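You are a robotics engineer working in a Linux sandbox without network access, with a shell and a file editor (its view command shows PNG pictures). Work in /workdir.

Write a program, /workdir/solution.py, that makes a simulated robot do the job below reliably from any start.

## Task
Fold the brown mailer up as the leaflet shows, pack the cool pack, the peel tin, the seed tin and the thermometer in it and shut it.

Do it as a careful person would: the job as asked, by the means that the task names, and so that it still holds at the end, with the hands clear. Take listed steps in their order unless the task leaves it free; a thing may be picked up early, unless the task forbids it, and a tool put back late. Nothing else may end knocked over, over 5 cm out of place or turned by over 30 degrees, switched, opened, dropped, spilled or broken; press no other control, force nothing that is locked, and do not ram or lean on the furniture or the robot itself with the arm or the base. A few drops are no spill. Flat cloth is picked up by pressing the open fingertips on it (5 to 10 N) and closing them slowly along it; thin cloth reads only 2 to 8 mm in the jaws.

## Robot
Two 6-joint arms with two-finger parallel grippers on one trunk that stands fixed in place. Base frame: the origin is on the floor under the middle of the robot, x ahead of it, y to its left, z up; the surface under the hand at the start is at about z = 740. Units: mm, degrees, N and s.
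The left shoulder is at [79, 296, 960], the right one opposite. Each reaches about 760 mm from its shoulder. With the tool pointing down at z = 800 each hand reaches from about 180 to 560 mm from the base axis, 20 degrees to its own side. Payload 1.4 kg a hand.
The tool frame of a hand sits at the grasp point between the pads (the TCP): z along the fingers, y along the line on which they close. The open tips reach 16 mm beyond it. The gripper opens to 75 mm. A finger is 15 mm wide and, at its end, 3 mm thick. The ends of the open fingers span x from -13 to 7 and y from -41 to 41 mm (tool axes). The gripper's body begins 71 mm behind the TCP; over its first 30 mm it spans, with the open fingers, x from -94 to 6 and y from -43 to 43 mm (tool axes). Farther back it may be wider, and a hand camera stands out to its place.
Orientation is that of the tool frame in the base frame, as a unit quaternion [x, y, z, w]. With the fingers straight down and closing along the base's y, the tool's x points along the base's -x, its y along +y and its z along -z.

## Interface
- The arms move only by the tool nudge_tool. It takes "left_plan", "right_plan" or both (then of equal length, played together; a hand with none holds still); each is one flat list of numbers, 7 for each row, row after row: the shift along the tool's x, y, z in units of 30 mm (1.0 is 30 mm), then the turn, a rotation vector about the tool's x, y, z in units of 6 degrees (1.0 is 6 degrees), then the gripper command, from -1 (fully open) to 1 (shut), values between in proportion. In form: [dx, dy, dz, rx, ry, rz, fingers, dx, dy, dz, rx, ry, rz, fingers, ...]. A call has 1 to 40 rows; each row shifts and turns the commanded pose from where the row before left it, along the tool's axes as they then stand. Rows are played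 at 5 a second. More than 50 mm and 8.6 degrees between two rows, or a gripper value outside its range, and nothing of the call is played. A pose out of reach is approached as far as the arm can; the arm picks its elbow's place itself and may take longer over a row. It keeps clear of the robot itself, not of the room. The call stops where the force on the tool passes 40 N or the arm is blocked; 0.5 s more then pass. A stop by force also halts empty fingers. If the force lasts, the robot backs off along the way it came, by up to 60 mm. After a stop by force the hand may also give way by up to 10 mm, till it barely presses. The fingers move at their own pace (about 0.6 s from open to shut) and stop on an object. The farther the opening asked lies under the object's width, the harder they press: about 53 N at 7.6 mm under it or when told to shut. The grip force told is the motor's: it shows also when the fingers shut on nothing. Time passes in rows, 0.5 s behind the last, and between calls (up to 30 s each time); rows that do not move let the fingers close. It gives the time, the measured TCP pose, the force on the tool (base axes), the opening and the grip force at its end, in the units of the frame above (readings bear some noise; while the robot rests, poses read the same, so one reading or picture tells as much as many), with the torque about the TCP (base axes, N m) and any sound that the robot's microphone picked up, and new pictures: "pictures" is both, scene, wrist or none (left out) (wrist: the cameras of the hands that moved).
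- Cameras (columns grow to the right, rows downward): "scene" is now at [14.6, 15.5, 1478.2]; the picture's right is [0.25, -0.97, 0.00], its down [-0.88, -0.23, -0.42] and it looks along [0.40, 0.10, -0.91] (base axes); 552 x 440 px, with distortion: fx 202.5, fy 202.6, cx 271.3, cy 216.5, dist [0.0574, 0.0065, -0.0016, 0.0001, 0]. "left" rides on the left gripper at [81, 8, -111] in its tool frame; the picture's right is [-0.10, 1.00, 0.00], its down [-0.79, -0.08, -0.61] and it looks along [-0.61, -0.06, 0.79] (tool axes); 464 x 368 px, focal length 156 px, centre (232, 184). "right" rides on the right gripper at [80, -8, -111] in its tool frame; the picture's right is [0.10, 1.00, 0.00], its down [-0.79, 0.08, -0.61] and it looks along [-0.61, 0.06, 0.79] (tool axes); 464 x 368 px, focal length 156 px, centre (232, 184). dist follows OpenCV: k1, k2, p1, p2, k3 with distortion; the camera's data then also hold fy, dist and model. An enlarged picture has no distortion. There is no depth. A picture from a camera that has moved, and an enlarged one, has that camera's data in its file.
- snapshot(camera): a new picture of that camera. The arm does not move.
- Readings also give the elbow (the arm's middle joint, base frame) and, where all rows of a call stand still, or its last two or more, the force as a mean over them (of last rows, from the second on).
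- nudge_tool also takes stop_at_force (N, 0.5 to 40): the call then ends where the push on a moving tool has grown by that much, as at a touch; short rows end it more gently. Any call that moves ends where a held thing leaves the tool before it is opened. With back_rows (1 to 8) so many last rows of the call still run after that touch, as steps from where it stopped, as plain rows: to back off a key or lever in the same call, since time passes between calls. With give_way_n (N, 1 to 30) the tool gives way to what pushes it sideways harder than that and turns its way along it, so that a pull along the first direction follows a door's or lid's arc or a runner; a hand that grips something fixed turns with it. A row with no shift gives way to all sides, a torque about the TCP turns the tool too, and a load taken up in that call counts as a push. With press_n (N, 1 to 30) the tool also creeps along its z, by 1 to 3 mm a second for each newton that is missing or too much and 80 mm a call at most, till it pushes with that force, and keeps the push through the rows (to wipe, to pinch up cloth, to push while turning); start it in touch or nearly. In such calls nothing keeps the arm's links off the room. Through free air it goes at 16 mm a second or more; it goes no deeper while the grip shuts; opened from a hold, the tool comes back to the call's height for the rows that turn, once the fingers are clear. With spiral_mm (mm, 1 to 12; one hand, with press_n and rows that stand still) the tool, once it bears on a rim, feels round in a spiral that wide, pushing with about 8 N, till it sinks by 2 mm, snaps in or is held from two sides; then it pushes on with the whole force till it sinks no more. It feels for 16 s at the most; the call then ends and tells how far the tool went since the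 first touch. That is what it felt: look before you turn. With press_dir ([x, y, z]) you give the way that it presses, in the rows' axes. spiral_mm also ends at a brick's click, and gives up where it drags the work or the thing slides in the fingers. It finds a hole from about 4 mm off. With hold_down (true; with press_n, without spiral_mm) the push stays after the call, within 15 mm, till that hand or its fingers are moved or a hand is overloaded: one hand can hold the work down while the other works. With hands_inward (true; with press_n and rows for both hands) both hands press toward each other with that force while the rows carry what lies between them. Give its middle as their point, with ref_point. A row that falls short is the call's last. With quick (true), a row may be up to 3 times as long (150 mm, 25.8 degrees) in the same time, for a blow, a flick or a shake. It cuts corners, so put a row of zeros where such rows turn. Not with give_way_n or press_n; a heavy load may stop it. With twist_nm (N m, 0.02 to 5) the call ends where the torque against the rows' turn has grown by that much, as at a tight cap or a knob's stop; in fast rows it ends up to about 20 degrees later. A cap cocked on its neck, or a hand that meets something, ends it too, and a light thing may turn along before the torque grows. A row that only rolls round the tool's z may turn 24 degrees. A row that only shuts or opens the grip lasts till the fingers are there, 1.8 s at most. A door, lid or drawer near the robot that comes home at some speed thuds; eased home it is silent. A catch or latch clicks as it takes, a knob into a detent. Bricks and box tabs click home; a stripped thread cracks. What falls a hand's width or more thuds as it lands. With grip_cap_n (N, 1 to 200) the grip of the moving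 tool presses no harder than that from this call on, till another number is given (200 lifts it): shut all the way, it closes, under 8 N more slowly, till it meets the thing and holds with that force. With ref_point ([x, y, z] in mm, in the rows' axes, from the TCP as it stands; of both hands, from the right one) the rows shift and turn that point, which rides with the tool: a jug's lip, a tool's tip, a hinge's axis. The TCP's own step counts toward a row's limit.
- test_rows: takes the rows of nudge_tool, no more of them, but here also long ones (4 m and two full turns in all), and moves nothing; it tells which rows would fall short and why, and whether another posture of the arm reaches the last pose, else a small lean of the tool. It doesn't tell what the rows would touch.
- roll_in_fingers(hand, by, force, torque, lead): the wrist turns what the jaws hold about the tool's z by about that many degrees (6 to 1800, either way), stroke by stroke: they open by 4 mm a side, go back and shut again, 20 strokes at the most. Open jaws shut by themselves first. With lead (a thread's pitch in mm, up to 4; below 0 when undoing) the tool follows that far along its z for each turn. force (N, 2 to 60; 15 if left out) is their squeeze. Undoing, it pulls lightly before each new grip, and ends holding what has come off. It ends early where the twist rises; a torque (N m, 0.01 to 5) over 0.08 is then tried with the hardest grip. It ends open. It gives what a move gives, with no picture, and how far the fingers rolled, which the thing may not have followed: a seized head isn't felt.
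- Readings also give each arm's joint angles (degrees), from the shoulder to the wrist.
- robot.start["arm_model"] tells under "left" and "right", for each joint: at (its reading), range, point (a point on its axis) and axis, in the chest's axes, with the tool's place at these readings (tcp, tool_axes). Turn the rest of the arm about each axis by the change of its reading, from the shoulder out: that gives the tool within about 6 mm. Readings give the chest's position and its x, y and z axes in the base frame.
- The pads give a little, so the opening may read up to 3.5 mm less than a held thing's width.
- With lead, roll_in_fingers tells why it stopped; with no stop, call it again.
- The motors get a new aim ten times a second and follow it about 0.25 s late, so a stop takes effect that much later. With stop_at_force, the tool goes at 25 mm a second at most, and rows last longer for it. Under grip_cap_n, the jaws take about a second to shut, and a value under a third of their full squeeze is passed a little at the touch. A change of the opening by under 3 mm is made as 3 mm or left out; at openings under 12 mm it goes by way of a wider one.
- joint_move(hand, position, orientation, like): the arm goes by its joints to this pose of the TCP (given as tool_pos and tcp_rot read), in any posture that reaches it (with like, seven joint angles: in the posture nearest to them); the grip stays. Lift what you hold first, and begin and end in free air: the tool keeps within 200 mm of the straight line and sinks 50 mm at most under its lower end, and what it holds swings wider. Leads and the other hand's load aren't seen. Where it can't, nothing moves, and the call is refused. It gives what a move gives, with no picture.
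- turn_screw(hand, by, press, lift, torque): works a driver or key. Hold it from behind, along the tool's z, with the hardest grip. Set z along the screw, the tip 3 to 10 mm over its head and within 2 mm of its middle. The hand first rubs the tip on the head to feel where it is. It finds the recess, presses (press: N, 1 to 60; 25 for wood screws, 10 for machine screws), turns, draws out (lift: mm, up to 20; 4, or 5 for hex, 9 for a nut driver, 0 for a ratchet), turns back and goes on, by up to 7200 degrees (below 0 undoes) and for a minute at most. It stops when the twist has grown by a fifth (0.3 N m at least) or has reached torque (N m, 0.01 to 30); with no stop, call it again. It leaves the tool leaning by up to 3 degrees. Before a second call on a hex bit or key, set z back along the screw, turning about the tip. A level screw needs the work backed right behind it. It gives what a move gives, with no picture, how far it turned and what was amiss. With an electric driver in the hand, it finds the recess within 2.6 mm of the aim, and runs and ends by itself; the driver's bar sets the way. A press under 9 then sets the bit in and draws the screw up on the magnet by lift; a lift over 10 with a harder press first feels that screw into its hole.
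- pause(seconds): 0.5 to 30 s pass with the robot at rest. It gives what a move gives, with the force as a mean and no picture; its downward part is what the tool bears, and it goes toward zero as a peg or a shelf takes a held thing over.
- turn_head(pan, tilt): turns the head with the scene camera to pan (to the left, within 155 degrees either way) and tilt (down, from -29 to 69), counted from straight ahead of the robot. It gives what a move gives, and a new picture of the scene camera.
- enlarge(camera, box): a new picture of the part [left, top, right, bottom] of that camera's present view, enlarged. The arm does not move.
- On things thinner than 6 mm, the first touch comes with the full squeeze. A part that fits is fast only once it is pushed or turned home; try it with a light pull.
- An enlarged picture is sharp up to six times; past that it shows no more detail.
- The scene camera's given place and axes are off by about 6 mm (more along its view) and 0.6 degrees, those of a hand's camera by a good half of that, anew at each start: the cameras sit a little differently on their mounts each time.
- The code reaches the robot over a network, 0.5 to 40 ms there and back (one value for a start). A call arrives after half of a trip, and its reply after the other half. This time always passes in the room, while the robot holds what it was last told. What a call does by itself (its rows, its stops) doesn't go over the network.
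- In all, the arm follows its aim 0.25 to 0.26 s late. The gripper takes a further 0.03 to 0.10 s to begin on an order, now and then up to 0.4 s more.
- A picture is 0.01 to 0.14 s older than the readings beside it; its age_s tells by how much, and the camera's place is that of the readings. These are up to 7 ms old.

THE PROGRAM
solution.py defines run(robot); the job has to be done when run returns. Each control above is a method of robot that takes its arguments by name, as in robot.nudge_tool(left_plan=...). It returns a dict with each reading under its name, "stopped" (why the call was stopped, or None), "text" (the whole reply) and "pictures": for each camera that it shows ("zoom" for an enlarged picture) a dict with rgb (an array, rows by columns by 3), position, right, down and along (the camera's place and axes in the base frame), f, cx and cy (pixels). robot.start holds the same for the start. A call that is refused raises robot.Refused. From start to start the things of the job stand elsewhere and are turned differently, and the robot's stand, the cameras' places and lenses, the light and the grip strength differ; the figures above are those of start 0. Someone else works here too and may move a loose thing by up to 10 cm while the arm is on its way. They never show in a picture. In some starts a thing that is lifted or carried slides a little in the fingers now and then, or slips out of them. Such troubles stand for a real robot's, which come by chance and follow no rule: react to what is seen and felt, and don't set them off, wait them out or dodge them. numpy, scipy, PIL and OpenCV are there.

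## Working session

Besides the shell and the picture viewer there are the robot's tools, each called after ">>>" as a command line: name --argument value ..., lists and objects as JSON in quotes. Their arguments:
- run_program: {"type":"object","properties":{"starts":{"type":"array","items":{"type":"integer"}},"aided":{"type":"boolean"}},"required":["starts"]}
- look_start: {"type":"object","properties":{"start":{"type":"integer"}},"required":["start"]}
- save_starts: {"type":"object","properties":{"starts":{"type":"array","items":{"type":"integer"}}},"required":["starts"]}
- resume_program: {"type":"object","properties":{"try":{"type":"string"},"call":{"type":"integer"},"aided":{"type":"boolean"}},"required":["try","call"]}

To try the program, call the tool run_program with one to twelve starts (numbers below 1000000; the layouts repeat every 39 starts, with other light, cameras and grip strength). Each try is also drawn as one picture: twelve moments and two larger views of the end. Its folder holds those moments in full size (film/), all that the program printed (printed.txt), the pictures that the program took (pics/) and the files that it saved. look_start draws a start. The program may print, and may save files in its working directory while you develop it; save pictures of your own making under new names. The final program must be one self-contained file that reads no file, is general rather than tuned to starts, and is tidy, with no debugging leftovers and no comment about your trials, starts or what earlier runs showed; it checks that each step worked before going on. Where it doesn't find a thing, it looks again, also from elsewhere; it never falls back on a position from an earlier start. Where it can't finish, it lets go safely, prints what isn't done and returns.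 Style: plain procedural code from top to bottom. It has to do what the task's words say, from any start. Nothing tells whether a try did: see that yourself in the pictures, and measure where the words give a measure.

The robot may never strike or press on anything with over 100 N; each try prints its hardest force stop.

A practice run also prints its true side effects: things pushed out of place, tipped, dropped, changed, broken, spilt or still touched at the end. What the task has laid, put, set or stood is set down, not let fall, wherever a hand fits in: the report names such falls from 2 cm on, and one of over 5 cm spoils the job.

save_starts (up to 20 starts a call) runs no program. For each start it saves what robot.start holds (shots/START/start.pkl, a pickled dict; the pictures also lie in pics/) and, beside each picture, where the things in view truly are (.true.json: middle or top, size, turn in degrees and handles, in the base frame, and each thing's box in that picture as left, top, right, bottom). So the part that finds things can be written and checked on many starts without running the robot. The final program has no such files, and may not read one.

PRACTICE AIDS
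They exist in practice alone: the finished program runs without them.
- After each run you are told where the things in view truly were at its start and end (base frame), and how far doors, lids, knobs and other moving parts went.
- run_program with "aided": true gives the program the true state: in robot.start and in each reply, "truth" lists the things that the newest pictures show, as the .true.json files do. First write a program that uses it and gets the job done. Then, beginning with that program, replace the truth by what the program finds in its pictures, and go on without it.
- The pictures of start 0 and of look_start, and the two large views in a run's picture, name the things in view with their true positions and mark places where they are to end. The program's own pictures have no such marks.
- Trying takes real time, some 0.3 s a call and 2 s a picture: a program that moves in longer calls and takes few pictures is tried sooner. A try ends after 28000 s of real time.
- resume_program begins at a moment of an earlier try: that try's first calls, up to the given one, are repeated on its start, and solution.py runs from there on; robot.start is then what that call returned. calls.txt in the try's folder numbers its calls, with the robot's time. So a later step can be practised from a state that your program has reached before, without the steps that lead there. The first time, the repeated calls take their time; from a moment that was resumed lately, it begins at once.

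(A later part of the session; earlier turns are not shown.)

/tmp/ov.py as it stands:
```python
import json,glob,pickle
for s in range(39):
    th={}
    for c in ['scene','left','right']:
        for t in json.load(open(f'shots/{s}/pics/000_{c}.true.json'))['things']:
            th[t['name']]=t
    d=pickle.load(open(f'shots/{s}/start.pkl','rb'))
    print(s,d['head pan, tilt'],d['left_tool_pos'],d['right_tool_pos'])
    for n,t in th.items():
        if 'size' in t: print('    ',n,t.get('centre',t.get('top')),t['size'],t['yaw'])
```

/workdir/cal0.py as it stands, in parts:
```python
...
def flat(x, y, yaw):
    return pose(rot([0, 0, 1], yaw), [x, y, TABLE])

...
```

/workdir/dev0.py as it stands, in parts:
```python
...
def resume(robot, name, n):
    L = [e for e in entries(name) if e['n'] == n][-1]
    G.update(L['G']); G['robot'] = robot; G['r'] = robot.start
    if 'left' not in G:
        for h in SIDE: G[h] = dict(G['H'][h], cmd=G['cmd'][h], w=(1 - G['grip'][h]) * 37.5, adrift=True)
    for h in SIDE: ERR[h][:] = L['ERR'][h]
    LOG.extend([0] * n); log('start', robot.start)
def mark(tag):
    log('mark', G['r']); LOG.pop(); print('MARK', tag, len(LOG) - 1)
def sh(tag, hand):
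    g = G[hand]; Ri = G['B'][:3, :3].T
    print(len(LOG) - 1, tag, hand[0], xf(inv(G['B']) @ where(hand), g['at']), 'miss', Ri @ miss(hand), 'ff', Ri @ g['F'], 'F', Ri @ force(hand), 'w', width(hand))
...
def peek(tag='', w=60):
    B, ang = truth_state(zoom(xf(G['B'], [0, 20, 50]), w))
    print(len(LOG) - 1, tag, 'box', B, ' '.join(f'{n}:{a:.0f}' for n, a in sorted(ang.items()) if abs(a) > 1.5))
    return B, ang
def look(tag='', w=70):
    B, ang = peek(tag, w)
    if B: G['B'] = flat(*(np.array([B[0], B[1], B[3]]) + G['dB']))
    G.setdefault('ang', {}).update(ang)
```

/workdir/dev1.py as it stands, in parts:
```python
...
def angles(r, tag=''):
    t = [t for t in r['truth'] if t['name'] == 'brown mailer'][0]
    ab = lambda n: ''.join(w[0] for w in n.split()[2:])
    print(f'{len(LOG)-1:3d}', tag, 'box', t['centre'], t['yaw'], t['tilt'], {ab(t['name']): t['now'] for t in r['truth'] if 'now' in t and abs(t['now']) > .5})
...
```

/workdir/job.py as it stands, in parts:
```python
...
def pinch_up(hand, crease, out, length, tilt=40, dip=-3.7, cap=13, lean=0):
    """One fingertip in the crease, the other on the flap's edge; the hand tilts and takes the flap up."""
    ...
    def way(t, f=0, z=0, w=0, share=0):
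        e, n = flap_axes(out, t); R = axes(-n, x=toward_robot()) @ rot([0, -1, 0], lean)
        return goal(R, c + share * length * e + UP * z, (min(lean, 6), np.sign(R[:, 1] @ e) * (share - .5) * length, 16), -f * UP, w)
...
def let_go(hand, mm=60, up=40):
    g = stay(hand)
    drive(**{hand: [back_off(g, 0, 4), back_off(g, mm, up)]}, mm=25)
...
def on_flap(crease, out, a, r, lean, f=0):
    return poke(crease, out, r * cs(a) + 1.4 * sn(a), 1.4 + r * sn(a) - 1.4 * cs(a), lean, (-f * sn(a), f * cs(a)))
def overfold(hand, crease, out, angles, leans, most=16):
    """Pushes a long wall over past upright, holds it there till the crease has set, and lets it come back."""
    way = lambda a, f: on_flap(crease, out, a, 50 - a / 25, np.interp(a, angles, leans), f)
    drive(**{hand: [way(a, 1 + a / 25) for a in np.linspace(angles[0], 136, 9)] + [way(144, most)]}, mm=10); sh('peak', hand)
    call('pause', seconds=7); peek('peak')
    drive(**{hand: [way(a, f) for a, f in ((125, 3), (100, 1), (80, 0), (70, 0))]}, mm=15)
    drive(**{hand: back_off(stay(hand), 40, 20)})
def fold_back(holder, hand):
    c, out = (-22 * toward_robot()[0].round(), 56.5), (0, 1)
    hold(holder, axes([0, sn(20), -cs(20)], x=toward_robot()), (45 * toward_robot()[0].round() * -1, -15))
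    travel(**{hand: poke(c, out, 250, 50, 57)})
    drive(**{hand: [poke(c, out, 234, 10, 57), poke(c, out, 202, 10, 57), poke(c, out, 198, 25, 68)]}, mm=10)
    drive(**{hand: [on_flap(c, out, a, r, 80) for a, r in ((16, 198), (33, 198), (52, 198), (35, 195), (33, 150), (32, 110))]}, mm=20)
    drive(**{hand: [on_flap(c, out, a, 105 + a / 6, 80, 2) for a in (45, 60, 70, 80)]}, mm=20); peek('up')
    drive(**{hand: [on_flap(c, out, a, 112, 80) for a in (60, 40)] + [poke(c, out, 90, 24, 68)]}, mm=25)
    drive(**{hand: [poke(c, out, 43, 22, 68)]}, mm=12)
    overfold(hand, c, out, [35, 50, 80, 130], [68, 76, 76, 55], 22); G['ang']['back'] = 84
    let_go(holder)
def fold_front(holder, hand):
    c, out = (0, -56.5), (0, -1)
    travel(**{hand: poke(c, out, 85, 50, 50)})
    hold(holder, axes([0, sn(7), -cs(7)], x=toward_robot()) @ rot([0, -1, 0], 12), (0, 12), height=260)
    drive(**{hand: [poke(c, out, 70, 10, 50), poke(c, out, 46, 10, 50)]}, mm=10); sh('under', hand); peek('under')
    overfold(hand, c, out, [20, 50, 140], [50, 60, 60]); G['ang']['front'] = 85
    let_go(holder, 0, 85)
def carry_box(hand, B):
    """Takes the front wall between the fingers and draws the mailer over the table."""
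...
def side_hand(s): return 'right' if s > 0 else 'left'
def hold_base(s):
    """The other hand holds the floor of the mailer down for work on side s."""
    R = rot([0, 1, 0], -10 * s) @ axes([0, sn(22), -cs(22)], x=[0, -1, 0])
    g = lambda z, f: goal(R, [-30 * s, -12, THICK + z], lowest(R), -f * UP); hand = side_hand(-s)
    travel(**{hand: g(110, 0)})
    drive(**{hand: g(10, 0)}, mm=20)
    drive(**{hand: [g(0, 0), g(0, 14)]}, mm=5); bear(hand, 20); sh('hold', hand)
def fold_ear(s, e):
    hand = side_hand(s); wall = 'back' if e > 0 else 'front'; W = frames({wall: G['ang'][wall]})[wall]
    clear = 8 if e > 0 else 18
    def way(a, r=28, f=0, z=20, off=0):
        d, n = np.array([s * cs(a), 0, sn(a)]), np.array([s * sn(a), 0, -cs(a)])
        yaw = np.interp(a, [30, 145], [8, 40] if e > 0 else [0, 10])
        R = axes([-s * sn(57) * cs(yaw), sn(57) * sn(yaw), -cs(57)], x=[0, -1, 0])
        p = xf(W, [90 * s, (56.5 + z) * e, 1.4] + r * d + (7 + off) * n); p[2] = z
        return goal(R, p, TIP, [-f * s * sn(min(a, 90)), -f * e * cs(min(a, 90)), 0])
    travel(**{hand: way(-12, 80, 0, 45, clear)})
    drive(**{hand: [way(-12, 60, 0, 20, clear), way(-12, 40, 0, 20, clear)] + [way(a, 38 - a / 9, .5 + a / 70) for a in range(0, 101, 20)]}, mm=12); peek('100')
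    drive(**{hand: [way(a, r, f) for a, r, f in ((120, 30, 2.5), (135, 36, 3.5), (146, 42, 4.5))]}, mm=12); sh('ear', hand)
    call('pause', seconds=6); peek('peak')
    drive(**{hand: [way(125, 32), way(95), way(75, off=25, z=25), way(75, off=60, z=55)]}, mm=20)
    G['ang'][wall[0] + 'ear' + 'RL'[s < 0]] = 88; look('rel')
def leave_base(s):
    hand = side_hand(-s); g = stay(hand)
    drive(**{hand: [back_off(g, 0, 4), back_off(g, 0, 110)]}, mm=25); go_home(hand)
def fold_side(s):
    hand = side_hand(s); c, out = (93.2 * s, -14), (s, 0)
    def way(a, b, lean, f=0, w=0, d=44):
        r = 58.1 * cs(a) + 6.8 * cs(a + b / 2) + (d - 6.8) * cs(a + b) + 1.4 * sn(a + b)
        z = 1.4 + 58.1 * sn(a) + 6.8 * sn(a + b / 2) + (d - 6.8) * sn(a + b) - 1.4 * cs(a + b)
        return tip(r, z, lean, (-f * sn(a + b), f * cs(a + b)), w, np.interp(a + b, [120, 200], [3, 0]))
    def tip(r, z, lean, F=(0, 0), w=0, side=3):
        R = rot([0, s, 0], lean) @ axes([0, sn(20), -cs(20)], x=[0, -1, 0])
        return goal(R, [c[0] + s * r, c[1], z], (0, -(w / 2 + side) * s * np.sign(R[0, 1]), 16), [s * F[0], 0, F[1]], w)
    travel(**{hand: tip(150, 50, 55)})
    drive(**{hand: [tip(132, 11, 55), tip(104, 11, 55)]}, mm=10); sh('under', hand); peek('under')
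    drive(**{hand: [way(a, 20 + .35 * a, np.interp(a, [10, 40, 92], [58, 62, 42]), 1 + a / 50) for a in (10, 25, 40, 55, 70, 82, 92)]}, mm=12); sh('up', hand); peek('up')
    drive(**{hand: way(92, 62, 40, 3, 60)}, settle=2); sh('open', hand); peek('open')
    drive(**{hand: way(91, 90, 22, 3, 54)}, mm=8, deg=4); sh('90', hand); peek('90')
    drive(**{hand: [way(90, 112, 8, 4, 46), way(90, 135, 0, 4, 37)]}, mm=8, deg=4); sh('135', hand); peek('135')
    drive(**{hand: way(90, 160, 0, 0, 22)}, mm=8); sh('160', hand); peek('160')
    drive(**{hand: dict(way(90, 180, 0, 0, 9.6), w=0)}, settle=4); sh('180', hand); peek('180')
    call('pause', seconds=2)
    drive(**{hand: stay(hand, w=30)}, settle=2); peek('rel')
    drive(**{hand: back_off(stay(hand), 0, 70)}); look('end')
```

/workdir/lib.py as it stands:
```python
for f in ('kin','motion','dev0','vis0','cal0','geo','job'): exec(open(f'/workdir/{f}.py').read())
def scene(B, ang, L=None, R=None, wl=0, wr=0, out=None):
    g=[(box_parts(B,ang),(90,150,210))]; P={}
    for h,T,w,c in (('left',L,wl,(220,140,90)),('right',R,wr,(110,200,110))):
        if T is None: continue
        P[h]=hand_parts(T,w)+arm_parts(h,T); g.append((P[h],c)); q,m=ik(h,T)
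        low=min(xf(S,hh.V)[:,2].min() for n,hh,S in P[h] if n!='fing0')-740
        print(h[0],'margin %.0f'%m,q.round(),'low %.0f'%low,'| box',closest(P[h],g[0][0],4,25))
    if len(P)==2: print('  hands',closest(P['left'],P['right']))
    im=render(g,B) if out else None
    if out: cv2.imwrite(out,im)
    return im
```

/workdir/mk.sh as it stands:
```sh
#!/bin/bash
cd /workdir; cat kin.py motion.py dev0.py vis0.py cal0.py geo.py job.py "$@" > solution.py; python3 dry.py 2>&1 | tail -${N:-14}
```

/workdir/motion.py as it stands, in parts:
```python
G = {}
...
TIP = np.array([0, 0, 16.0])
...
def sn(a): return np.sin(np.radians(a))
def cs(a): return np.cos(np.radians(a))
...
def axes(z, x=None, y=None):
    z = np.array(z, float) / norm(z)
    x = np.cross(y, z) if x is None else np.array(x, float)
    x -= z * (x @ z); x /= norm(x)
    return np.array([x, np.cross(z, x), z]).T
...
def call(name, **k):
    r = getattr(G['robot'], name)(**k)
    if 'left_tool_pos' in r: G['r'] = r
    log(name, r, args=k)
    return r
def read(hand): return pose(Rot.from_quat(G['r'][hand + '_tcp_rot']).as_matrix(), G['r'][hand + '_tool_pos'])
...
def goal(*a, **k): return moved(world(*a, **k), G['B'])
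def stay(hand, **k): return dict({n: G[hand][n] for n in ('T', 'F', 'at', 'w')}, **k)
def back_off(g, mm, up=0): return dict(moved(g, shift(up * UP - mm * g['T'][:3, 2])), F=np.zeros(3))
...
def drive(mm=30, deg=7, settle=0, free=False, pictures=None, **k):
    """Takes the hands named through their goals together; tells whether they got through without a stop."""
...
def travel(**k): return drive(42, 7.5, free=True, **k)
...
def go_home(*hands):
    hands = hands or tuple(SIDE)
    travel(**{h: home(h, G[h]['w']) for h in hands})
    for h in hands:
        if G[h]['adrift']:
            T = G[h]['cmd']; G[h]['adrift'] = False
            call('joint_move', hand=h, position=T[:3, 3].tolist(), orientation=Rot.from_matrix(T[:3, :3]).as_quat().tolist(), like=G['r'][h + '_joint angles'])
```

>>> resume_program --try "045_start24" --call 118 --aided true

```text
start 24: the program ran to its end; ended at 400 s after 115 calls; force stops 2, the hardest at 52 N; side effects: post box is still touched; picture: runs/046_start24/film.png
truly, at the start (base frame, mm): brown mailer middle [415.0, -8.0, 741.0], turned -72.0 degrees; cool pack middle [483.0, 480.0, 749.0], turned -146.0 degrees; brown mailer inside top [419.0, -6.0, 743.0], turned -72.0 degrees; peel tin middle [507.0, 230.0, 749.0], turned -20.0 degrees; seed tin middle [605.0, -152.0, 749.0], turned -138.0 degrees; thermometer middle [508.0, -346.0, 748.0], turned -20.0 degrees; brown mailer right front ear middle [372.0, -143.0, 741.0], turned to -0.0 degrees (shut 90.0, open 0.0); brown mailer left inner wall middle [357.0, 170.0, 741.0], turned to 0.0 degrees (shut 90.0, open 0.0); brown mailer right inner wall middle [474.0, -185.0, 741.0], turned to 0.0 degrees (shut 90.0, open 0.0); brown mailer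 right wall top middle [464.0, -155.0, 741.0], turned to 0.0 degrees (shut 90.0, open 0.0); brown mailer left wall top middle [367.0, 139.0, 741.0], turned to 0.0 degrees (shut 90.0, open 0.0); brown mailer right outer wall middle [454.0, -124.0, 741.0], turned to -0.0 degrees (shut 90.0, open 0.0)
truly, at the end (base frame, mm): brown mailer middle [392.0, 10.0, 741.0], turned -89.0 degrees; cool pack middle [483.0, 480.0, 749.0], turned -146.0 degrees; brown mailer inside top [396.0, 10.0, 743.0], turned -89.0 degrees; peel tin middle [488.0, 257.0, 749.0], turned -55.0 degrees; seed tin middle [605.0, -152.0, 749.0], turned -138.0 degrees; thermometer middle [508.0, -346.0, 748.0], turned -20.0 degrees; brown mailer front wall middle [329.0, 10.0, 769.0], turned to 76.4 degrees (shut 90.0, open 0.0); brown mailer left front ear middle [353.0, 101.0, 774.0], turned to 86.8 degrees (shut 90.0, open 0.0); brown mailer right inner wall middle [393.0, -106.0, 819.0], turned to 54.5 degrees (shut 90.0, open 0.0); brown mailer left back ear middle [430.0, 103.0, 774.0], turned to 83.0 degrees (shut 90.0, open 0.0); brown mailer back wall middle [455.0, 11.0, 770.0], turned to 77.7 degrees (shut 90.0, open 0.0); brown mailer left outer wall middle [391.0, 133.0, 741.0], turned to 0.0 degrees (shut 90.0, open 0.0); brown mailer right front ear middle [354.0, -83.0, 774.0], turned to 83.6 degrees (shut 90.0, open 0.0); brown mailer right wall top middle [393.0, -119.0, 791.0], turned to 12.9 degrees (shut 90.0, open 0.0); brown mailer right back ear middle [431.0, -81.0, 774.0], turned to 86.4 degrees (shut 90.0, open 0.0); brown mailer right outer wall middle [393.0, -101.0, 765.0], turned to 53.1 degrees (shut 90.0, open 0.0)
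truly, parts that move: brown mailer right front ear turns from 90 (shut) to 0 (open) degrees: -0 at the start, -27.9 to 144.6 on the way, 83.6 at the end; brown mailer left inner wall turns from 90 (shut) to 0 (open) degrees: 0 at the start, 0 to 37.1 on the way, 17.7 at the end; brown mailer right inner wall turns from 90 (shut) to 0 (open) degrees: 0 at the start, -0.1 to 101.5 on the way, 54.5 at the end; brown mailer right wall top turns from 90 (shut) to 0 (open) degrees: 0 at the start, -0.3 to 26.9 on the way, 12.9 at the end; brown mailer left wall top turns from 90 (shut) to 0 (open) degrees: 0 at the start, -0.5 to 0.5 on the way, -0 at the end; brown mailer right outer wall turns from 90 (shut) to 0 (open) degrees: -0 at the start, -0.1 to 95.2 on the way, 53.1 at the end; brown mailer tuck flap turns from 90 (shut) to 0 (open) degrees: 22.6 at the start, 18.6 to 23 on the way, 18.8 at the end; brown mailer lid turns from 90 (shut) to 0 (open) degrees: 0 at the start, -36.6 to 15.3 on the way, -16.1 at the end
R:83 front:76 innerR:37 lid:-16
192  box (392.0, 12.0, 742.0, -89.0, 0) bearL:83 fearL:87 fearR:83 innerR:18
MARK pinch 192
   shut 54.6 28.2
   tilt 7 54.1 26.6
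   tilt 19.2 51.0 21.0
   tilt 32 50.4 17.3
203 pinched box (391.0, 17.0, 742.0, -90.0, 0) back:73 bearL:83 fearL:87 front:76 innerL:37 innerR:18 lid:-16
208  box (392.0, 11.0, 741.0, -90.0, 0) bearL:83 fearL:87 fearR:83 innerL:18 innerR:18
MARK pinch 208
213 hold l [-32.4 -16.   -0.3] miss [2.4 4.  3.3] ff [  0.   0. -14.] F [-3.8 -4.8 23.1] w 0.0
215 under r [198.7 -15.7   9.5] miss [-1.5  1.7  1.5] ff [0. 0. 0.] F [ 2.2  1.4 -4.2] w 0.0
216 under box (392.0, 11.0, 741.0, -90.0, 0) back:73 bearL:83 fearL:87 fearR:83 front:76 innerR:19 outerR:2 topR:2
217 up r [ 60.1 -15.2  87.1] miss [-1.5  1.2  1.3] ff [-1.7  0.  -2.3] F [ 3.6 -5.8  2.4] w 0.0
218 up box (392.0, 11.0, 741.0, -90.0, 0) back:73 bearL:83 bearR:105 fearL:87 fearR:110 front:76 innerR:38 outerR:94 topR:16
219 open r [ 39.  -14.2 106.3] miss [ 15.7   0.2 -23.5] ff [-1.3  0.  -2.7] F [-1.3 -4.3 15.2] w 59.3
220 open box (392.0, 11.0, 741.0, -90.0, 0) back:74 bearL:83 bearR:94 fearL:87 fearR:87 front:76 innerR:84 outerR:83 topR:27
221 90 r [ 24.1 -15.   86.9] miss [ 26.    1.  -21.9] ff [ 0.1  0.  -3. ] F [-2.3 -5.8 16.7] w 55.4
222 90 box (392.0, 11.0, 741.0, -90.0, 0) back:76 bearL:83 bearR:112 fearL:87 fearR:93 front:76 innerR:85 outerR:91 topR:25
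223 135 r [ 33.  -16.4  53.3] miss [ 26.6   2.4 -16.5] ff [ 2.8  0.  -2.8] F [-2.1 -9.2 37.1] w 35.9
224 135 box (392.0, 11.0, 741.0, -90.0, 0) back:79 bearL:83 bearR:120 fearL:87 fearR:116 front:76 innerR:85 outerR:95 topR:25
STOPPED 225 stopped in row 2 (right hand): the force on the tool passed its limit at 52 N (the reading
225 160 r [ 40.9 -12.2  59.1] miss [0. 0. 0.] ff [0. 0. 0.] F [ 3.8 -5.  19.2] w 21.6
226 160 box (392.0, 11.0, 741.0, -90.0, 0) back:79 bearL:83 bearR:120 fearL:87 fearR:115 front:76 innerR:83 outerR:95 topR:27
STOPPED 227 stopped in row 3 (right hand): the force on the tool passed its limit at 52 N (the reading
227 180 r [ 49.4 -10.8  52.9] miss [0. 0. 0.] ff [0. 0. 0.] F [ 2.9 -4.5 12.4] w 0.0
228 180 box (392.0, 11.0, 741.0, -90.0, 0) back:79 bearL:83 bearR:116 fearL:87 fearR:110 front:76 innerR:88 outerR:94 topR:25
231 rel box (392.0, 10.0, 741.0, -89.0, 0) back:79 bearL:83 bearR:108 fearL:87 fearR:104 front:76 innerR:102 outerR:94 topR:17
233 end box (392.0, 10.0, 741.0, -89.0, 0) back:78 bearL:83 bearR:86 fearL:87 fearR:84 front:76 innerR:54 outerR:53 topR:13
```

```bash
cd /workdir; head -42 runs/046_start24/printed.txt; ls runs/046_start24 | tr '\n' ' '; cat mont.py; cat ov.py
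```

```text
119  box (348.0, -55.0, 741.0, -1.0, 0) back:78 bearL:-4 bearR:-4 fearL:-12 fearR:-12 front:86 lid:-16 tuck:19
   grip 2.1
127  box (391.0, 9.0, 741.0, -89.0, 0) back:74 bearL:-4 bearR:-4 fearL:-12 fearR:-12 front:86 lid:-16
129  box (391.0, 9.0, 741.0, -89.0, 0) bearL:-4 fearL:-12 fearR:-12
MARK turned 129
132 hold l [-31.2 -15.5  -0.2] miss [1.2 3.5 3. ] ff [  0.   0. -14.] F [-1.6 -2.2 23.3] w 0.0
135 100 box (391.0, 9.0, 741.0, -89.0, 0) back:80 bearR:98 fearL:-12 fearR:-12 front:86
136 ear r [53.1 28.  21. ] miss [ 6.   5.7 -1. ] ff [-4.5 -0.   0. ] F [ 0.2  2.3 -3.7] w 0.0
138 peak box (392.0, 9.0, 741.0, -89.0, 0) back:73 bearL:-4 bearR:147 fearL:-12 fearR:-12 front:86
140 rel box (392.0, 9.0, 741.0, -89.0, 0) back:72 bearL:-4 bearR:86 fearL:-12 front:86
143 100 box (392.0, 9.0, 741.0, -89.0, 0) back:72 bearL:-4 bearR:86 fearL:-12 fearR:91 front:88
144 ear r [ 56.2 -29.   22.9] miss [ 2.9  0.5 -2.9] ff [-4.5  0.   0. ] F [-0.5  2.7 -2.6] w 0.0
146 peak box (392.0, 9.0, 741.0, -89.0, 0) back:72 bearL:-4 bearR:86 fearL:-12 fearR:144 front:79
148 rel box (392.0, 9.0, 741.0, -89.0, 0) back:72 bearL:-4 bearR:86 fearL:-12 fearR:84 front:79
152  box (392.0, 9.0, 741.0, -89.0, 0) bearL:-4 fearL:-12 fearR:84
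MARK ears 152
157 hold r [ 32.9 -15.2   0.7] miss [-2.9  3.2  2. ] ff [  0.   0. -14.] F [ 4.5 -4.9 22.1] w 0.0
160 100 box (392.0, 9.0, 741.0, -89.0, 0) back:80 bearL:94 bearR:86 fearL:-12 fearR:84 front:79
161 ear l [-51.9  28.2  20.4] miss [-7.2  6.6 -0.4] ff [ 4.5 -0.   0. ] F [ 0.2  2.9 -5.4] w 0.0
163 peak box (392.0, 9.0, 741.0, -89.0, 0) back:73 bearL:142 bearR:86 fearL:-12 fearR:84 front:79
165 rel box (392.0, 9.0, 741.0, -89.0, 0) back:73 bearL:83 bearR:86 fearR:84 front:79
168 100 box (392.0, 9.0, 741.0, -89.0, 0) back:73 bearL:83 bearR:86 fearL:86 fearR:84 front:88
169 ear l [-56.1 -33.3  22.6] miss [-3.   1.9 -2.6] ff [4.5 0.  0. ] F [-0.9  4.1 -3.8] w 0.0
171 peak box (392.0, 9.0, 741.0, -89.0, 0) back:73 bearL:83 bearR:86 fearL:150 fearR:84 front:76
173 rel box (393.0, 9.0, 741.0, -89.0, 0) back:73 bearR:86 fearL:87 fearR:84 front:76
177  box (393.0, 9.0, 741.0, -89.0, 0) bearL:83 fearL:87 fearR:84
MARK ears 177
   shut 54.6 26.8
   tilt 7 54.3 22.0
   tilt 19.2 50.7 19.9
   tilt 32 45.5 16.7
187 pinched box (392.0, 6.0, 742.0, -89.0, 0) back:73 bearR:86 fearR:83 front:76 innerR:37 lid:-16
192  box (392.0, 12.0, 742.0, -89.0, 0) bearL:83 fearL:87 fearR:83 innerR:18
MARK pinch 192
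   shut 54.6 28.2
   tilt 7 54.1 26.6
   tilt 19.2 51.0 21.0
   tilt 32 50.4 17.3
203 pinched box (391.0, 17.0, 742.0, -90.0, 0) back:73 bearL:83 fearL:87 front:76 innerL:37 innerR:18 lid:-16
208  box (392.0, 11.0, 741.0, -90.0, 0) bearL:83 fearL:87 fearR:83 innerL:18 innerR:18
MARK pinch 208
213 hold l [-32.4 -16.   -0.3] miss [2.4 4.  3.3] ff [  0.   0. -14.] F [-3.8 -4.8 23.1] w 0.0
L118_zoom.png L119_zoom.png L127_zoom.png L129_zoom.png L135_zoom.png L138_zoom.png L140_zoom.png L143_zoom.png L146_zoom.png L148_zoom.png L152_zoom.png L160_zoom.png L163_zoom.png L165_zoom.png L168_zoom.png L171_zoom.png L173_zoom.png L177_zoom.png L187_zoom.png L192_zoom.png L203_zoom.png L208_zoom.png L216_zoom.png L218_zoom.png L220_zoom.png L222_zoom.png L224_zoom.png L226_zoom.png L228_zoom.png L231_zoom.png L233_zoom.png calls.txt film film.png log.pkl pics printed.txt solution.py import sys,cv2,numpy as np
# usage: mont.py out cols scale [r] files...
out=sys.argv[1];cols=int(sys.argv[2]);sc=float(sys.argv[3]);fs=sys.argv[4:]
rot=False
if fs[0]=='r': rot=True;fs=fs[1:]
ims=[]
for f in fs:
    im=cv2.imread(f)
    if rot: im=im[::-1,::-1].copy()
    im=cv2.resize(im,None,fx=sc,fy=sc,interpolation=cv2.INTER_AREA if sc<1 else cv2.INTER_CUBIC)
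    cv2.putText(im,f.split('/')[-1][:-4],(3,14),0,0.5,(0,255,255),1)
    ims.append(im)
h=max(i.shape[0] for i in ims);w=max(i.shape[1] for i in ims)
rows=(len(ims)+cols-1)//cols
M=np.zeros((rows*h,cols*w,3),np.uint8)
for k,i in enumerate(ims): M[k//cols*h:k//cols*h+i.shape[0],k%cols*w:k%cols*w+i.shape[1]]=i
cv2.imwrite(out,M)
import sys
exec(open('lib.py').read())
run=sys.argv[1]; L=entries(run); ims=[]
for n in map(int,sys.argv[2:]):
    e=[e for e in L if e['n']==n and e['kind']=='enlarge'][0]; r=[x for x in L if x['n']<=n and 'left_tool_pos' in x][-1]; G['r']=r
    for h in SIDE: ERR[h][:]=e['ERR'][h]
    p=e['pics']['zoom']; im=cv2.imread(glob.glob(f'runs/{run}*/L{n:03d}_zoom.png')[0]); im=cv2.convertScaleAbs(im,alpha=1.5)
    for h in SIDE:
        for nm,H,T in hand_parts(where(h),width(h))+arm_parts(h,where(h)):
            q=project(p,cam_pose(p),xf(T,H.V))[0]
            cv2.polylines(im,[cv2.convexHull(q.astype('i4'))],True,(0,255,0) if nm in('j4','j5','link','fore') else (255,200,0),1)
    ims.append(im)
cv2.imwrite('tmp/m.png',np.hstack(ims))
```

```bash
cd /workdir; R=runs/046_start24; python3 mont.py tmp/m.png 3 0.85 $R/L208_zoom.png $R/L218_zoom.png $R/L220_zoom.png $R/L222_zoom.png $R/L226_zoom.png $R/L233_zoom.png
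```

```text
(no output)
```

View /workdir/tmp/m.png

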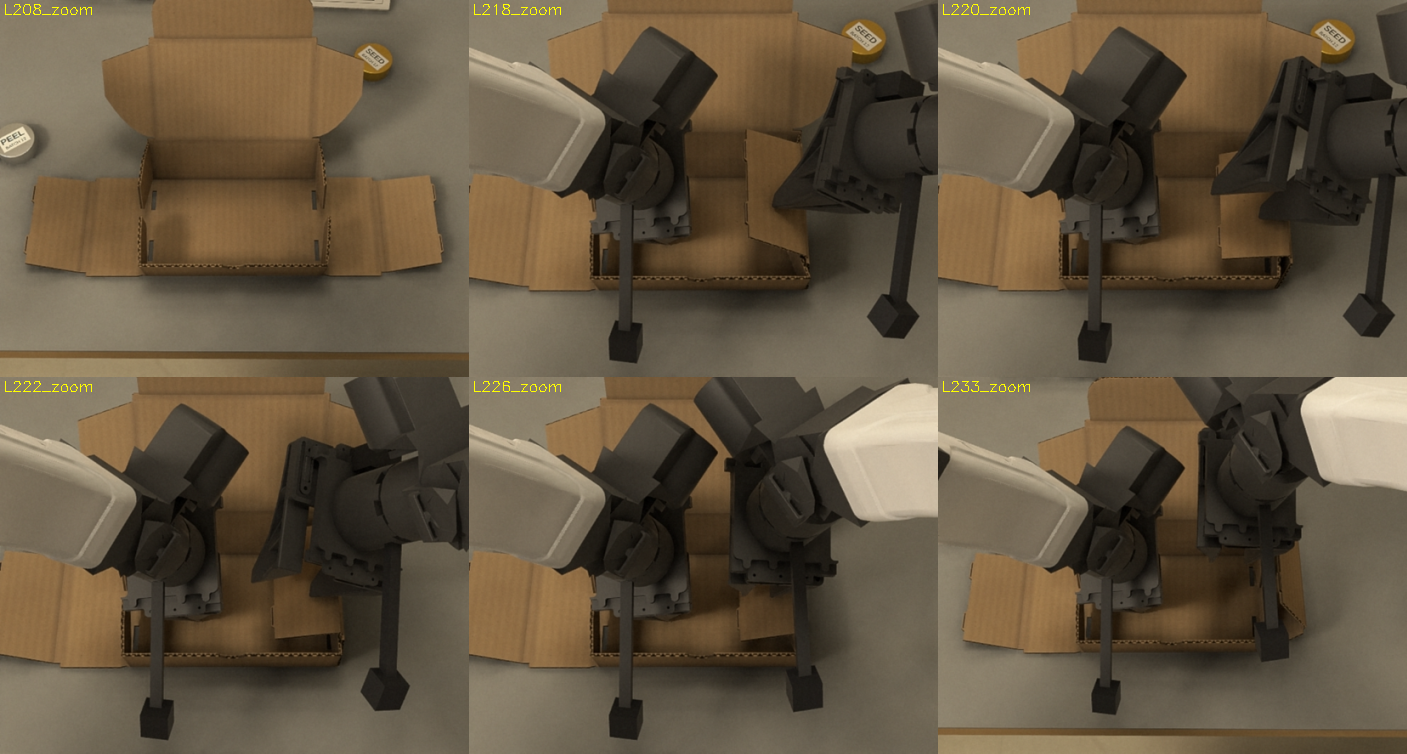

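```bash
cd /workdir
python3 - <<'E'
s=open('job.py').read()
a=s.index("    drive(**{hand: [way(a, 20 + .35 * a")
s=s[:a]+'''    drive(**{hand: [way(a, 20 + .35 * a, np.interp(a, [10, 40, 86], [58, 62, 26]), 1 + a / 50) for a in (10, 25, 40, 55, 70, 80, 86)]}, mm=12); sh('up', hand); peek('up')
    drive(**{hand: way(86, 56, 24, 3, 60)}, settle=2); sh('open', hand); peek('open')
    drive(**{hand: [way(86, 75, 24, 3, 54), way(87, 93, 22, 3, 45)]}, mm=8, deg=4); sh('90', hand); peek('90')
    drive(**{hand: [way(87, 115, 14, 4, 41), way(88, 137, 6, 3, 33)]}, mm=8, deg=4); sh('135', hand); peek('135')
    drive(**{hand: way(89, 160, 0, 0, 21)}, mm=8); sh('160', hand); peek('160')
    drive(**{hand: dict(way(90, 180, 0, 0, 9.6), w=0)}, settle=4); sh('180', hand); peek('180')
    call('pause', seconds=2)
    drive(**{hand: stay(hand, w=30)}, settle=2); peek('rel')
    drive(**{hand: back_off(stay(hand), 0, 70)}); look('end')
def straighten(s, e):
    """Pushes a long wall upright again by its end."""
    hand = side_hand(s); yaw = -8 if e > 0 else 20
    R = axes([-s * sn(60) * cs(yaw), sn(60) * sn(yaw), -cs(60)], x=[0, -1, 0])
    g = lambda u, off, z=34, f=0: goal(R, [u * s, (56.5 + 8 + off) * e, z], TIP, [0, -f * e, 0])
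    travel(**{hand: g(150, 20, 55)})
    drive(**{hand: [g(120, 20), g(83, 20), g(83, -3, f=2)]}, mm=12, settle=1); sh('push', hand); peek('push')
    drive(**{hand: [g(83, 12), g(150, 12, 55)]}, mm=20); look('straight')
'''
open('job.py','w').write(s)
E
cat > e9.py <<'E'
def run(robot):
    resume(robot,'046',208);look()
    hold_base(1);straighten(1,1);straighten(1,-1);mark('straight');fold_side(1)
E
N=40 ./mk.sh e9.py
```

```text
!! 212 {'leftbox': (-2, ('body', 'fearL'), 3)}
!! 214 {'rightbox': (-10, ('body', 'wingR'), 9)}
!! 216 {'rightbox': (-7, ('body', 'wingR'), 0)}
!! 234 {'hands': (9, ('j5', 'j5'), 1)}
dry run ok, calls 242
```

>>> resume_program --try "046_start24" --call 208 --aided true

```text
start 24: the program ran to its end; ended at 411 s after 35 calls; force stops 0; side effects: post box is still touched; picture: runs/047_start24/film.png
truly, at the start (base frame, mm): brown mailer middle [415.0, -8.0, 741.0], turned -72.0 degrees; cool pack middle [483.0, 480.0, 749.0], turned -146.0 degrees; brown mailer inside top [419.0, -6.0, 743.0], turned -72.0 degrees; peel tin middle [507.0, 230.0, 749.0], turned -20.0 degrees; seed tin middle [605.0, -152.0, 749.0], turned -138.0 degrees; thermometer middle [508.0, -346.0, 748.0], turned -20.0 degrees; brown mailer right front ear middle [372.0, -143.0, 741.0], turned to -0.0 degrees (shut 90.0, open 0.0); brown mailer left inner wall middle [357.0, 170.0, 741.0], turned to 0.0 degrees (shut 90.0, open 0.0); brown mailer right inner wall middle [474.0, -185.0, 741.0], turned to 0.0 degrees (shut 90.0, open 0.0); brown mailer right wall top middle [464.0, -155.0, 741.0], turned to 0.0 degrees (shut 90.0, open 0.0); brown mailer left wall top middle [367.0, 139.0, 741.0], turned to 0.0 degrees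 (shut 90.0, open 0.0); brown mailer right outer wall middle [454.0, -124.0, 741.0], turned to -0.0 degrees (shut 90.0, open 0.0)
truly, at the end (base frame, mm): brown mailer middle [392.0, 11.0, 741.0], turned -89.0 degrees; brown mailer inside top [396.0, 11.0, 743.0], turned -89.0 degrees; seed tin middle [605.0, -152.0, 749.0], turned -138.0 degrees; thermometer middle [508.0, -346.0, 748.0], turned -20.0 degrees; brown mailer right inner wall middle [394.0, -94.0, 807.0], turned to 66.0 degrees (shut 90.0, open 0.0); brown mailer front wall middle [333.0, 11.0, 770.0], turned to 85.1 degrees (shut 90.0, open 0.0); brown mailer left front ear middle [357.0, 102.0, 771.0], turned to 86.8 degrees (shut 90.0, open 0.0); brown mailer right wall top middle [394.0, -118.0, 790.0], turned to 33.9 degrees (shut 90.0, open 0.0); brown mailer right front ear middle [359.0, -82.0, 771.0], turned to 83.7 degrees (shut 90.0, open 0.0); brown mailer left back ear middle [428.0, 105.0, 773.0], turned to 83.0 degrees (shut 90.0, open 0.0); brown mailer back wall middle [454.0, 12.0, 770.0], turned to 80.2 degrees (shut 90.0, open 0.0); brown mailer right outer wall middle [394.0, -100.0, 764.0], turned to 51.4 degrees (shut 90.0, open 0.0); brown mailer right back ear middle [430.0, -80.0, 773.0], turned to 86.4 degrees (shut 90.0, open 0.0); brown mailer left outer wall middle [391.0, 134.0, 742.0], turned to 0.0 degrees (shut 90.0, open 0.0); brown mailer right lid wing middle [485.0, -91.0, 849.0], turned to -0.2 degrees (shut 90.0, open 0.0); brown mailer left wall top middle [390.0, 166.0, 742.0], turned to -0.0 degrees (shut 90.0, open 0.0)
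truly, parts that move: brown mailer right front ear turns from 90 (shut) to 0 (open) degrees: -0 at the start, -12.5 to 144.6 on the way, 83.7 at the end; brown mailer left inner wall turns from 90 (shut) to 0 (open) degrees: 0 at the start, 0 to 37.1 on the way, 17.7 at the end; brown mailer right inner wall turns from 90 (shut) to 0 (open) degrees: 0 at the start, -0.1 to 117.1 on the way, 66 at the end; brown mailer right wall top turns from 90 (shut) to 0 (open) degrees: 0 at the start, -0.3 to 66.3 on the way, 33.9 at the end; brown mailer left wall top turns from 90 (shut) to 0 (open) degrees: 0 at the start, -0.5 to 0.5 on the way, -0 at the end; brown mailer right outer wall turns from 90 (shut) to 0 (open) degrees: -0 at the start, -0.1 to 90.5 on the way, 51.4 at the end; brown mailer lid turns from 90 (shut) to 0 (open) degrees: -15.6 at the start, -16.5 to -15.6 on the way, -16.5 at the end; brown mailer back wall turns from 90 (shut) to 0 (open) degrees: 77.5 at the start, 72.2 to 92.4 on the way, 80.2 at the end
3 hold l [-32.2 -15.1   0.6] miss [2.2 3.1 4.1] ff [  0.   0. -14.] F [ 0.2 -0.5 17.3] w 0.0
215 push r [81.6 59.9 33.8] miss [1.4 1.6 0.2] ff [ 0. -2.  0.] F [ 3.   6.8 -4.2] w 0.0
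216 push box (392.0, 11.0, 741.0, -90.0, 0) back:92 bearL:83 bearR:86 fearL:87 fearR:83 front:76 innerR:18
218 straight box (392.0, 11.0, 741.0, -90.0, 0) back:80 bearL:83 bearR:86 fearL:87 front:76 innerR:18
220 push r [ 83.9 -64.6  36.4] miss [-0.9  3.1 -2.4] ff [0. 2. 0.] F [ 2.7 -5.9  4.9] w 0.0
221 push box (392.0, 11.0, 741.0, -89.0, 0) back:80 bearL:83 bearR:86 fearL:87 fearR:83 front:92 innerR:18
223 straight box (392.0, 11.0, 741.0, -89.0, 0) back:80 bearL:83 bearR:86 fearL:87 fearR:83 front:87 innerR:18
MARK straight 223
225 under r [198.4 -16.9  10. ] miss [-1.2  2.9  1. ] ff [0. 0. 0.] F [ 1.3  2.1 -5.3] w 0.0
226 under box (392.0, 11.0, 741.0, -89.0, 0) back:80 bearL:83 bearR:86 fearL:87 fearR:83 front:87 innerR:19 outerR:2 topR:2
227 up r [ 65.8 -12.8  94.9] miss [ 3.2 -1.2 -2.4] ff [-1.9  0.  -2. ] F [ 4.  -4.1  3. ] w 0.0
228 up box (392.0, 11.0, 741.0, -89.0, 0) back:80 bearL:83 bearR:90 fearL:87 fearR:90 front:85 innerR:35 outerR:90 topR:12
229 open r [ 66.1 -13.3  90.7] miss [-0.1 -0.7 -1.1] ff [-1.8  0.  -2.4] F [-0.3  1.2  4.1] w 60.1
230 open box (392.0, 11.0, 741.0, -89.0, 0) back:80 bearL:83 bearR:90 fearL:87 fearR:90 front:85 innerR:39 outerR:90 topR:13
231 90 r [ 57.2 -13.7  63.8] miss [-2.9 -0.3  1.9] ff [-0.  0. -3.] F [ 3.6 -3.3  4.3] w 45.5
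232 90 box (392.0, 11.0, 741.0, -89.0, 0) back:80 bearL:83 bearR:91 fearL:87 fearR:90 front:85 innerR:55 outerR:90 topR:42
233 135 r [ 63.3 -12.4  36.3] miss [-1.6 -1.6  0.6] ff [ 2.1  0.  -2.1] F [ 2.4 -2.7  2.9] w 32.8
234 135 box (392.0, 11.0, 741.0, -89.0, 0) back:80 bearL:83 bearR:94 fearL:87 fearR:90 front:85 innerR:74 outerR:90 topR:66
235 160 r [ 74.3 -12.   28.4] miss [-1.4 -2.  -1.8] ff [0. 0. 0.] F [ 4.  -4.9  6.2] w 20.0
236 160 box (392.0, 11.0, 741.0, -89.0, 0) back:80 bearL:83 bearR:91 fearL:87 fearR:90 front:85 innerR:100 outerR:90 topR:63
237 180 r [ 87.  -10.8  26.4] miss [-2.  -3.2 -4.1] ff [0. 0. 0.] F [-0.5 -0.4 13.7] w 8.3
238 180 box (392.0, 11.0, 741.0, -89.0, 0) back:81 bearL:83 bearR:90 fearL:87 fearR:90 front:85 innerR:117 outerR:90 topR:63
241 rel box (392.0, 11.0, 741.0, -89.0, 0) back:82 bearL:83 bearR:89 fearL:87 fearR:89 front:85 innerR:107 outerR:89 topR:55
243 end box (392.0, 11.0, 741.0, -89.0, 0) back:80 bearL:83 bearR:86 fearL:87 fearR:84 front:85 innerR:66 outerR:51 topR:34
```

```bash
cd /workdir; cat > e9.py <<'E'
def run(robot):
    resume(robot,'045',98);look()
    c,out=(22,56.5),(0,1);hand='left'
    way = lambda a, f, r=44, lean=55: on_flap(c, out, a, r, lean, f)
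    drive(left=way(146,22,44,45),mm=10);sh('lean45',hand);peek()
    drive(left=way(148,28,44,45),mm=10);sh('28',hand);peek()
    call('pause',seconds=4)
    let_go('right',70,20);sh('free',hand);peek()
    drive(left=way(150,30,44,45),mm=10);sh('30',hand);peek()
    call('pause',seconds=8);peek()
    drive(left=[way(a,f,r,l) for a,f,r,l in ((135,5,43,50),(120,3,41,60),(100,1,39,70),(80,0,38,76),(70,0,38,76))],mm=15);peek()
    drive(left=back_off(stay(hand),40,20));look();mark('back')
    fold_front('left','right');look();mark('front')
E
N=40 ./mk.sh e9.py
```

```text
!! 111 {'leftbox': (3, ('body', 'wingR'), 9)}
!! 122 {'rightbox': (-6, ('body', 'front'), 18), 'hands': (7, ('body', 'fing0'), 12)}
!! 125 {'rightbox': (4, ('body', 'front'), 0)}
dry run ok, calls 128
```

>>> resume_program --try "045_start24" --call 98 --aided true

```text
start 24: the program ran to its end; ended at 225 s after 30 calls; force stops 0; side effects: none; picture: runs/048_start24/film.png
truly, at the start (base frame, mm): brown mailer middle [415.0, -8.0, 741.0], turned -72.0 degrees; cool pack middle [483.0, 480.0, 749.0], turned -146.0 degrees; brown mailer inside top [419.0, -6.0, 743.0], turned -72.0 degrees; peel tin middle [507.0, 230.0, 749.0], turned -20.0 degrees; seed tin middle [605.0, -152.0, 749.0], turned -138.0 degrees; thermometer middle [508.0, -346.0, 748.0], turned -20.0 degrees; brown mailer right front ear middle [372.0, -143.0, 741.0], turned to -0.0 degrees (shut 90.0, open 0.0); brown mailer left inner wall middle [357.0, 170.0, 741.0], turned to 0.0 degrees (shut 90.0, open 0.0); brown mailer right inner wall middle [474.0, -185.0, 741.0], turned to 0.0 degrees (shut 90.0, open 0.0); brown mailer right wall top middle [464.0, -155.0, 741.0], turned to 0.0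 degrees (shut 90.0, open 0.0); brown mailer left wall top middle [367.0, 139.0, 741.0], turned to 0.0 degrees (shut 90.0, open 0.0); brown mailer right outer wall middle [454.0, -124.0, 741.0], turned to -0.0 degrees (shut 90.0, open 0.0)
truly, at the end (base frame, mm): brown mailer middle [345.0, -60.0, 741.0], turned -1.0 degrees; cool pack middle [483.0, 480.0, 749.0], turned -146.0 degrees; brown mailer inside top [345.0, -56.0, 743.0], turned -1.0 degrees; peel tin middle [488.0, 257.0, 749.0], turned -55.0 degrees; seed tin middle [605.0, -152.0, 749.0], turned -138.0 degrees; thermometer middle [508.0, -346.0, 748.0], turned -20.0 degrees; brown mailer lid middle [346.0, 33.0, 845.0], turned to -25.0 degrees (shut 90.0, open 0.0); brown mailer back wall middle [346.0, 0.0, 770.0], turned to 82.6 degrees (shut 90.0, open 0.0); brown mailer front wall middle [344.0, -119.0, 770.0], turned to 85.8 degrees (shut 90.0, open 0.0); brown mailer right lid wing middle [449.0, 33.0, 846.0], turned to -0.7 degrees (shut 90.0, open 0.0); brown mailer left lid wing middle [243.0, 35.0, 846.0], turned to 0.5 degrees (shut 90.0, open 0.0); brown mailer right front ear middle [459.0, -125.0, 769.0], turned to -11.4 degrees (shut 90.0, open 0.0); brown mailer tuck flap middle [347.0, 69.0, 916.0], turned to 18.0 degrees (shut 90.0, open 0.0); brown mailer right back ear middle [460.0, 6.0, 768.0], turned to -17.7 degrees (shut 90.0, open 0.0); brown mailer left front ear middle [230.0, -122.0, 769.0], turned to -11.4 degrees (shut 90.0, open 0.0); brown mailer left back ear middle [232.0, 9.0, 768.0], turned to -17.7 degrees (shut 90.0, open 0.0)
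truly, parts that move: brown mailer right front ear turns from 90 (shut) to 0 (open) degrees: -0 at the start, -26.4 to 0.3 on the way, -11.4 at the end; brown mailer left inner wall turns from 90 (shut) to 0 (open) degrees: 0 at the start, 0 to 0 on the way, 0 at the end; brown mailer right inner wall turns from 90 (shut) to 0 (open) degrees: 0 at the start, -0.1 to 0 on the way, -0.1 at the end; brown mailer right wall top turns from 90 (shut) to 0 (open) degrees: 0 at the start, 0 to 0.1 on the way, -0 at the end; brown mailer left wall top turns from 90 (shut) to 0 (open) degrees: 0 at the start, 0 to 0 on the way, 0 at the end; brown mailer right outer wall turns from 90 (shut) to 0 (open) degrees: -0 at the start, -0 to 0.7 on the way, 0.6 at the end; brown mailer tuck flap turns from 90 (shut) to 0 (open) degrees: 22.6 at the start, 11.8 to 23 on the way, 18 at the end; brown mailer lid turns from 90 (shut) to 0 (open) degrees: 0 at the start, -51.8 to 15.3 on the way, -25 at the end
99  box (347.0, -55.0, 741.0, 0.0, 0) back:140 bearL:-8 bearR:-8 front:21 lid:-32 wingR:-7
100 lean45 l [19.3 13.9 31.6] miss [ 2.7  6.9 -4.4] ff [  0.  -12.3 -18.2] F [ 1.6 11.1 14.2] w 0.0
101  box (347.0, -55.0, 741.0, 0.0, 0) back:143 bearL:-16 bearR:-16 front:21 lid:-37 tuck:19 wingR:-6
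102 28 l [18.6 13.1 28.2] miss [ 3.4  6.9 -2.3] ff [  0.  -14.8 -23.7] F [ 3.4 12.7 19.5] w 0.0
103  box (347.0, -55.0, 741.0, 0.0, 0) back:146 bearL:-24 bearR:-24 front:21 lid:-42 tuck:19 wingR:-6
105 free l [18.6 10.1 26.9] miss [ 3.4  9.8 -0.9] ff [  0.  -14.8 -23.7] F [ 2.   5.9 16.7] w 0.0
106  box (346.0, -57.0, 741.0, 0.0, 0) back:149 bearL:-30 bearR:-30 front:21 lid:-49 tuck:12
107 30 l [17.9  8.  26. ] miss [ 4.1 11.1 -1.4] ff [  0. -15. -26.] F [-0.9  6.2 19.2] w 0.0
108  box (345.0, -60.0, 741.0, 0.0, 0) back:149 bearL:-31 bearR:-31 front:21 lid:-51 tuck:12
110  box (345.0, -60.0, 741.0, 0.0, 0) back:150 bearL:-36 bearR:-36 front:21 lid:-52 tuck:12
112  box (345.0, -62.0, 741.0, -1.0, 0) back:85 bearL:-18 bearR:-18 front:21 lid:-27 tuck:17
114  box (345.0, -62.0, 741.0, -1.0, 0) back:85 bearR:-18 front:21 lid:-27 tuck:17
MARK back 114
119 hold l [-0.9 12.9  1.4] miss [ 0.9 -0.9  1.4] ff [  0.   0. -16.] F [-1.6  2.1 20.9] w 0.0
120 under r [  -0.8 -103.7   10. ] miss [0.8 1.2 0. ] ff [0. 0. 0.] F [ 4.1 -3.2 -3.8] w 0.0
121 under box (345.0, -63.0, 741.0, -1.0, 0) back:83 bearL:-18 bearR:-18 front:22 lid:-25
122 peak r [ -4.2 -22.3  26.7] miss [4.2 0.8 1.9] ff [ -0.    9.4 -12.9] F [  1.4 -13.4  12.4] w 0.0
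124 peak box (345.0, -60.0, 741.0, -1.0, 0) back:83 bearL:-18 bearR:-18 fearL:-26 fearR:-26 front:146 lid:-25
128  box (345.0, -60.0, 741.0, -1.0, 0) back:83 bearL:-18 bearR:-18 fearL:-11 fearR:-11 front:86 lid:-25 tuck:18
MARK front 128
```

```bash
cd /workdir; python3 - <<'E'
s=open('job.py').read()
a=s.index("def overfold"); b=s.index("def fold_back")
s=s[:a]+'''def overfold(hand, crease, out, angles, leans, holder=None):
    """Pushes a long wall over past upright, holds it there till the crease has set, and lets it come back."""
    way = lambda a, f, r=0: on_flap(crease, out, a, r or 50 - a / 25, np.interp(a, angles, leans), f)
    drive(**{hand: [way(a, 1 + a / 25) for a in np.linspace(angles[0], 136, 9)] + [way(146, 26 if holder else 20)]}, mm=10); sh('peak', hand)
    if holder:
        let_go(holder, 70, 20)
        drive(**{hand: way(150, 30)})
    call('pause', seconds=8); peek('peak')
    drive(**{hand: [way(a, f, r) for a, f, r in ((135, 5, 43), (120, 3, 41), (100, 1, 39), (80, 0, 38), (70, 0, 38))]}, mm=15)
    drive(**{hand: back_off(stay(hand), 40, 20)})
'''+s[b:]
s=s.replace("overfold(hand, c, out, [35, 50, 80, 130], [68, 76, 76, 55], 22); G['ang']['back'] = 84\n    let_go(holder)\n","overfold(hand, c, out, [35, 50, 80, 146], [68, 76, 76, 45], holder); G['ang'].update(back=84, lid=-25)\n")
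s=s.replace("""    travel(**{hand: way(-12, 80, 0, 45, clear)})
    drive(**{hand: [way(-12, 60, 0, 20, clear), way(-12, 40, 0, 20, clear)] + [way(a, 38 - a / 9, .5 + a / 70) for a in range(0, 101, 20)]}""","""    a0 = -20 if e > 0 else -14
    travel(**{hand: way(a0, 80, 0, 45, clear)})
    drive(**{hand: [way(a0, 60, 0, 20, clear), way(a0, 40, 0, 20, clear)] + [way(a, 38 - a / 9, .5 + a / 70) for a in range(0, 101, 20)]}""")
open('job.py','w').write(s)
E
cat > e9.py <<'E'
def run(robot):
    resume(robot,'048',128);look()
    go_home('right');carry_box('left',flat(390,0,-90));look();go_home();look();mark('turned')
    for s in (1,-1):
        hold_base(s);fold_ear(s,1);fold_ear(s,-1);go_home(side_hand(s));leave_base(s);look();mark('ears')
    for s in (1,-1):
        pinch_up(side_hand(s),(158.1*s,-10),(s,0),55.4,32,lean=20);go_home(side_hand(s));look();mark('pinch')
    hold_base(1);straighten(1,1);straighten(1,-1);mark('straight');fold_side(1)
E
N=40 ./mk.sh e9.py
```

```text
!! 134 {'leftbox': (-7, ('rod', 'tuck'), 22)}
!! 135 {'leftbox': (-6, ('rod', 'tuck'), 3)}
!! 136 {'leftbox': (-1, ('rod', 'tuck'), 0)}
!! 165 {'rightbox': (-2, ('body', 'fearR'), 3)}
!! 183 {'rightbox': (3, ('body', 'fearR'), 0)}
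!! 191 {'rightbox': (4, ('body', 'fearR'), 2)}
!! 204 {'leftbox': (4, ('body', 'fearL'), 2)}
!! 214 {'leftbox': (-2, ('body', 'fearL'), 3)}
!! 216 {'rightbox': (-8, ('body', 'wingR'), 10)}
!! 218 {'rightbox': (-6, ('body', 'wingR'), 0)}
!! 221 {'right': (2, [12.0, 34.0, 156.0, -54.0, 41.0, 42.0])}
!! 236 {'hands': (8, ('j5', 'j5'), 1)}
dry run ok, calls 244
```

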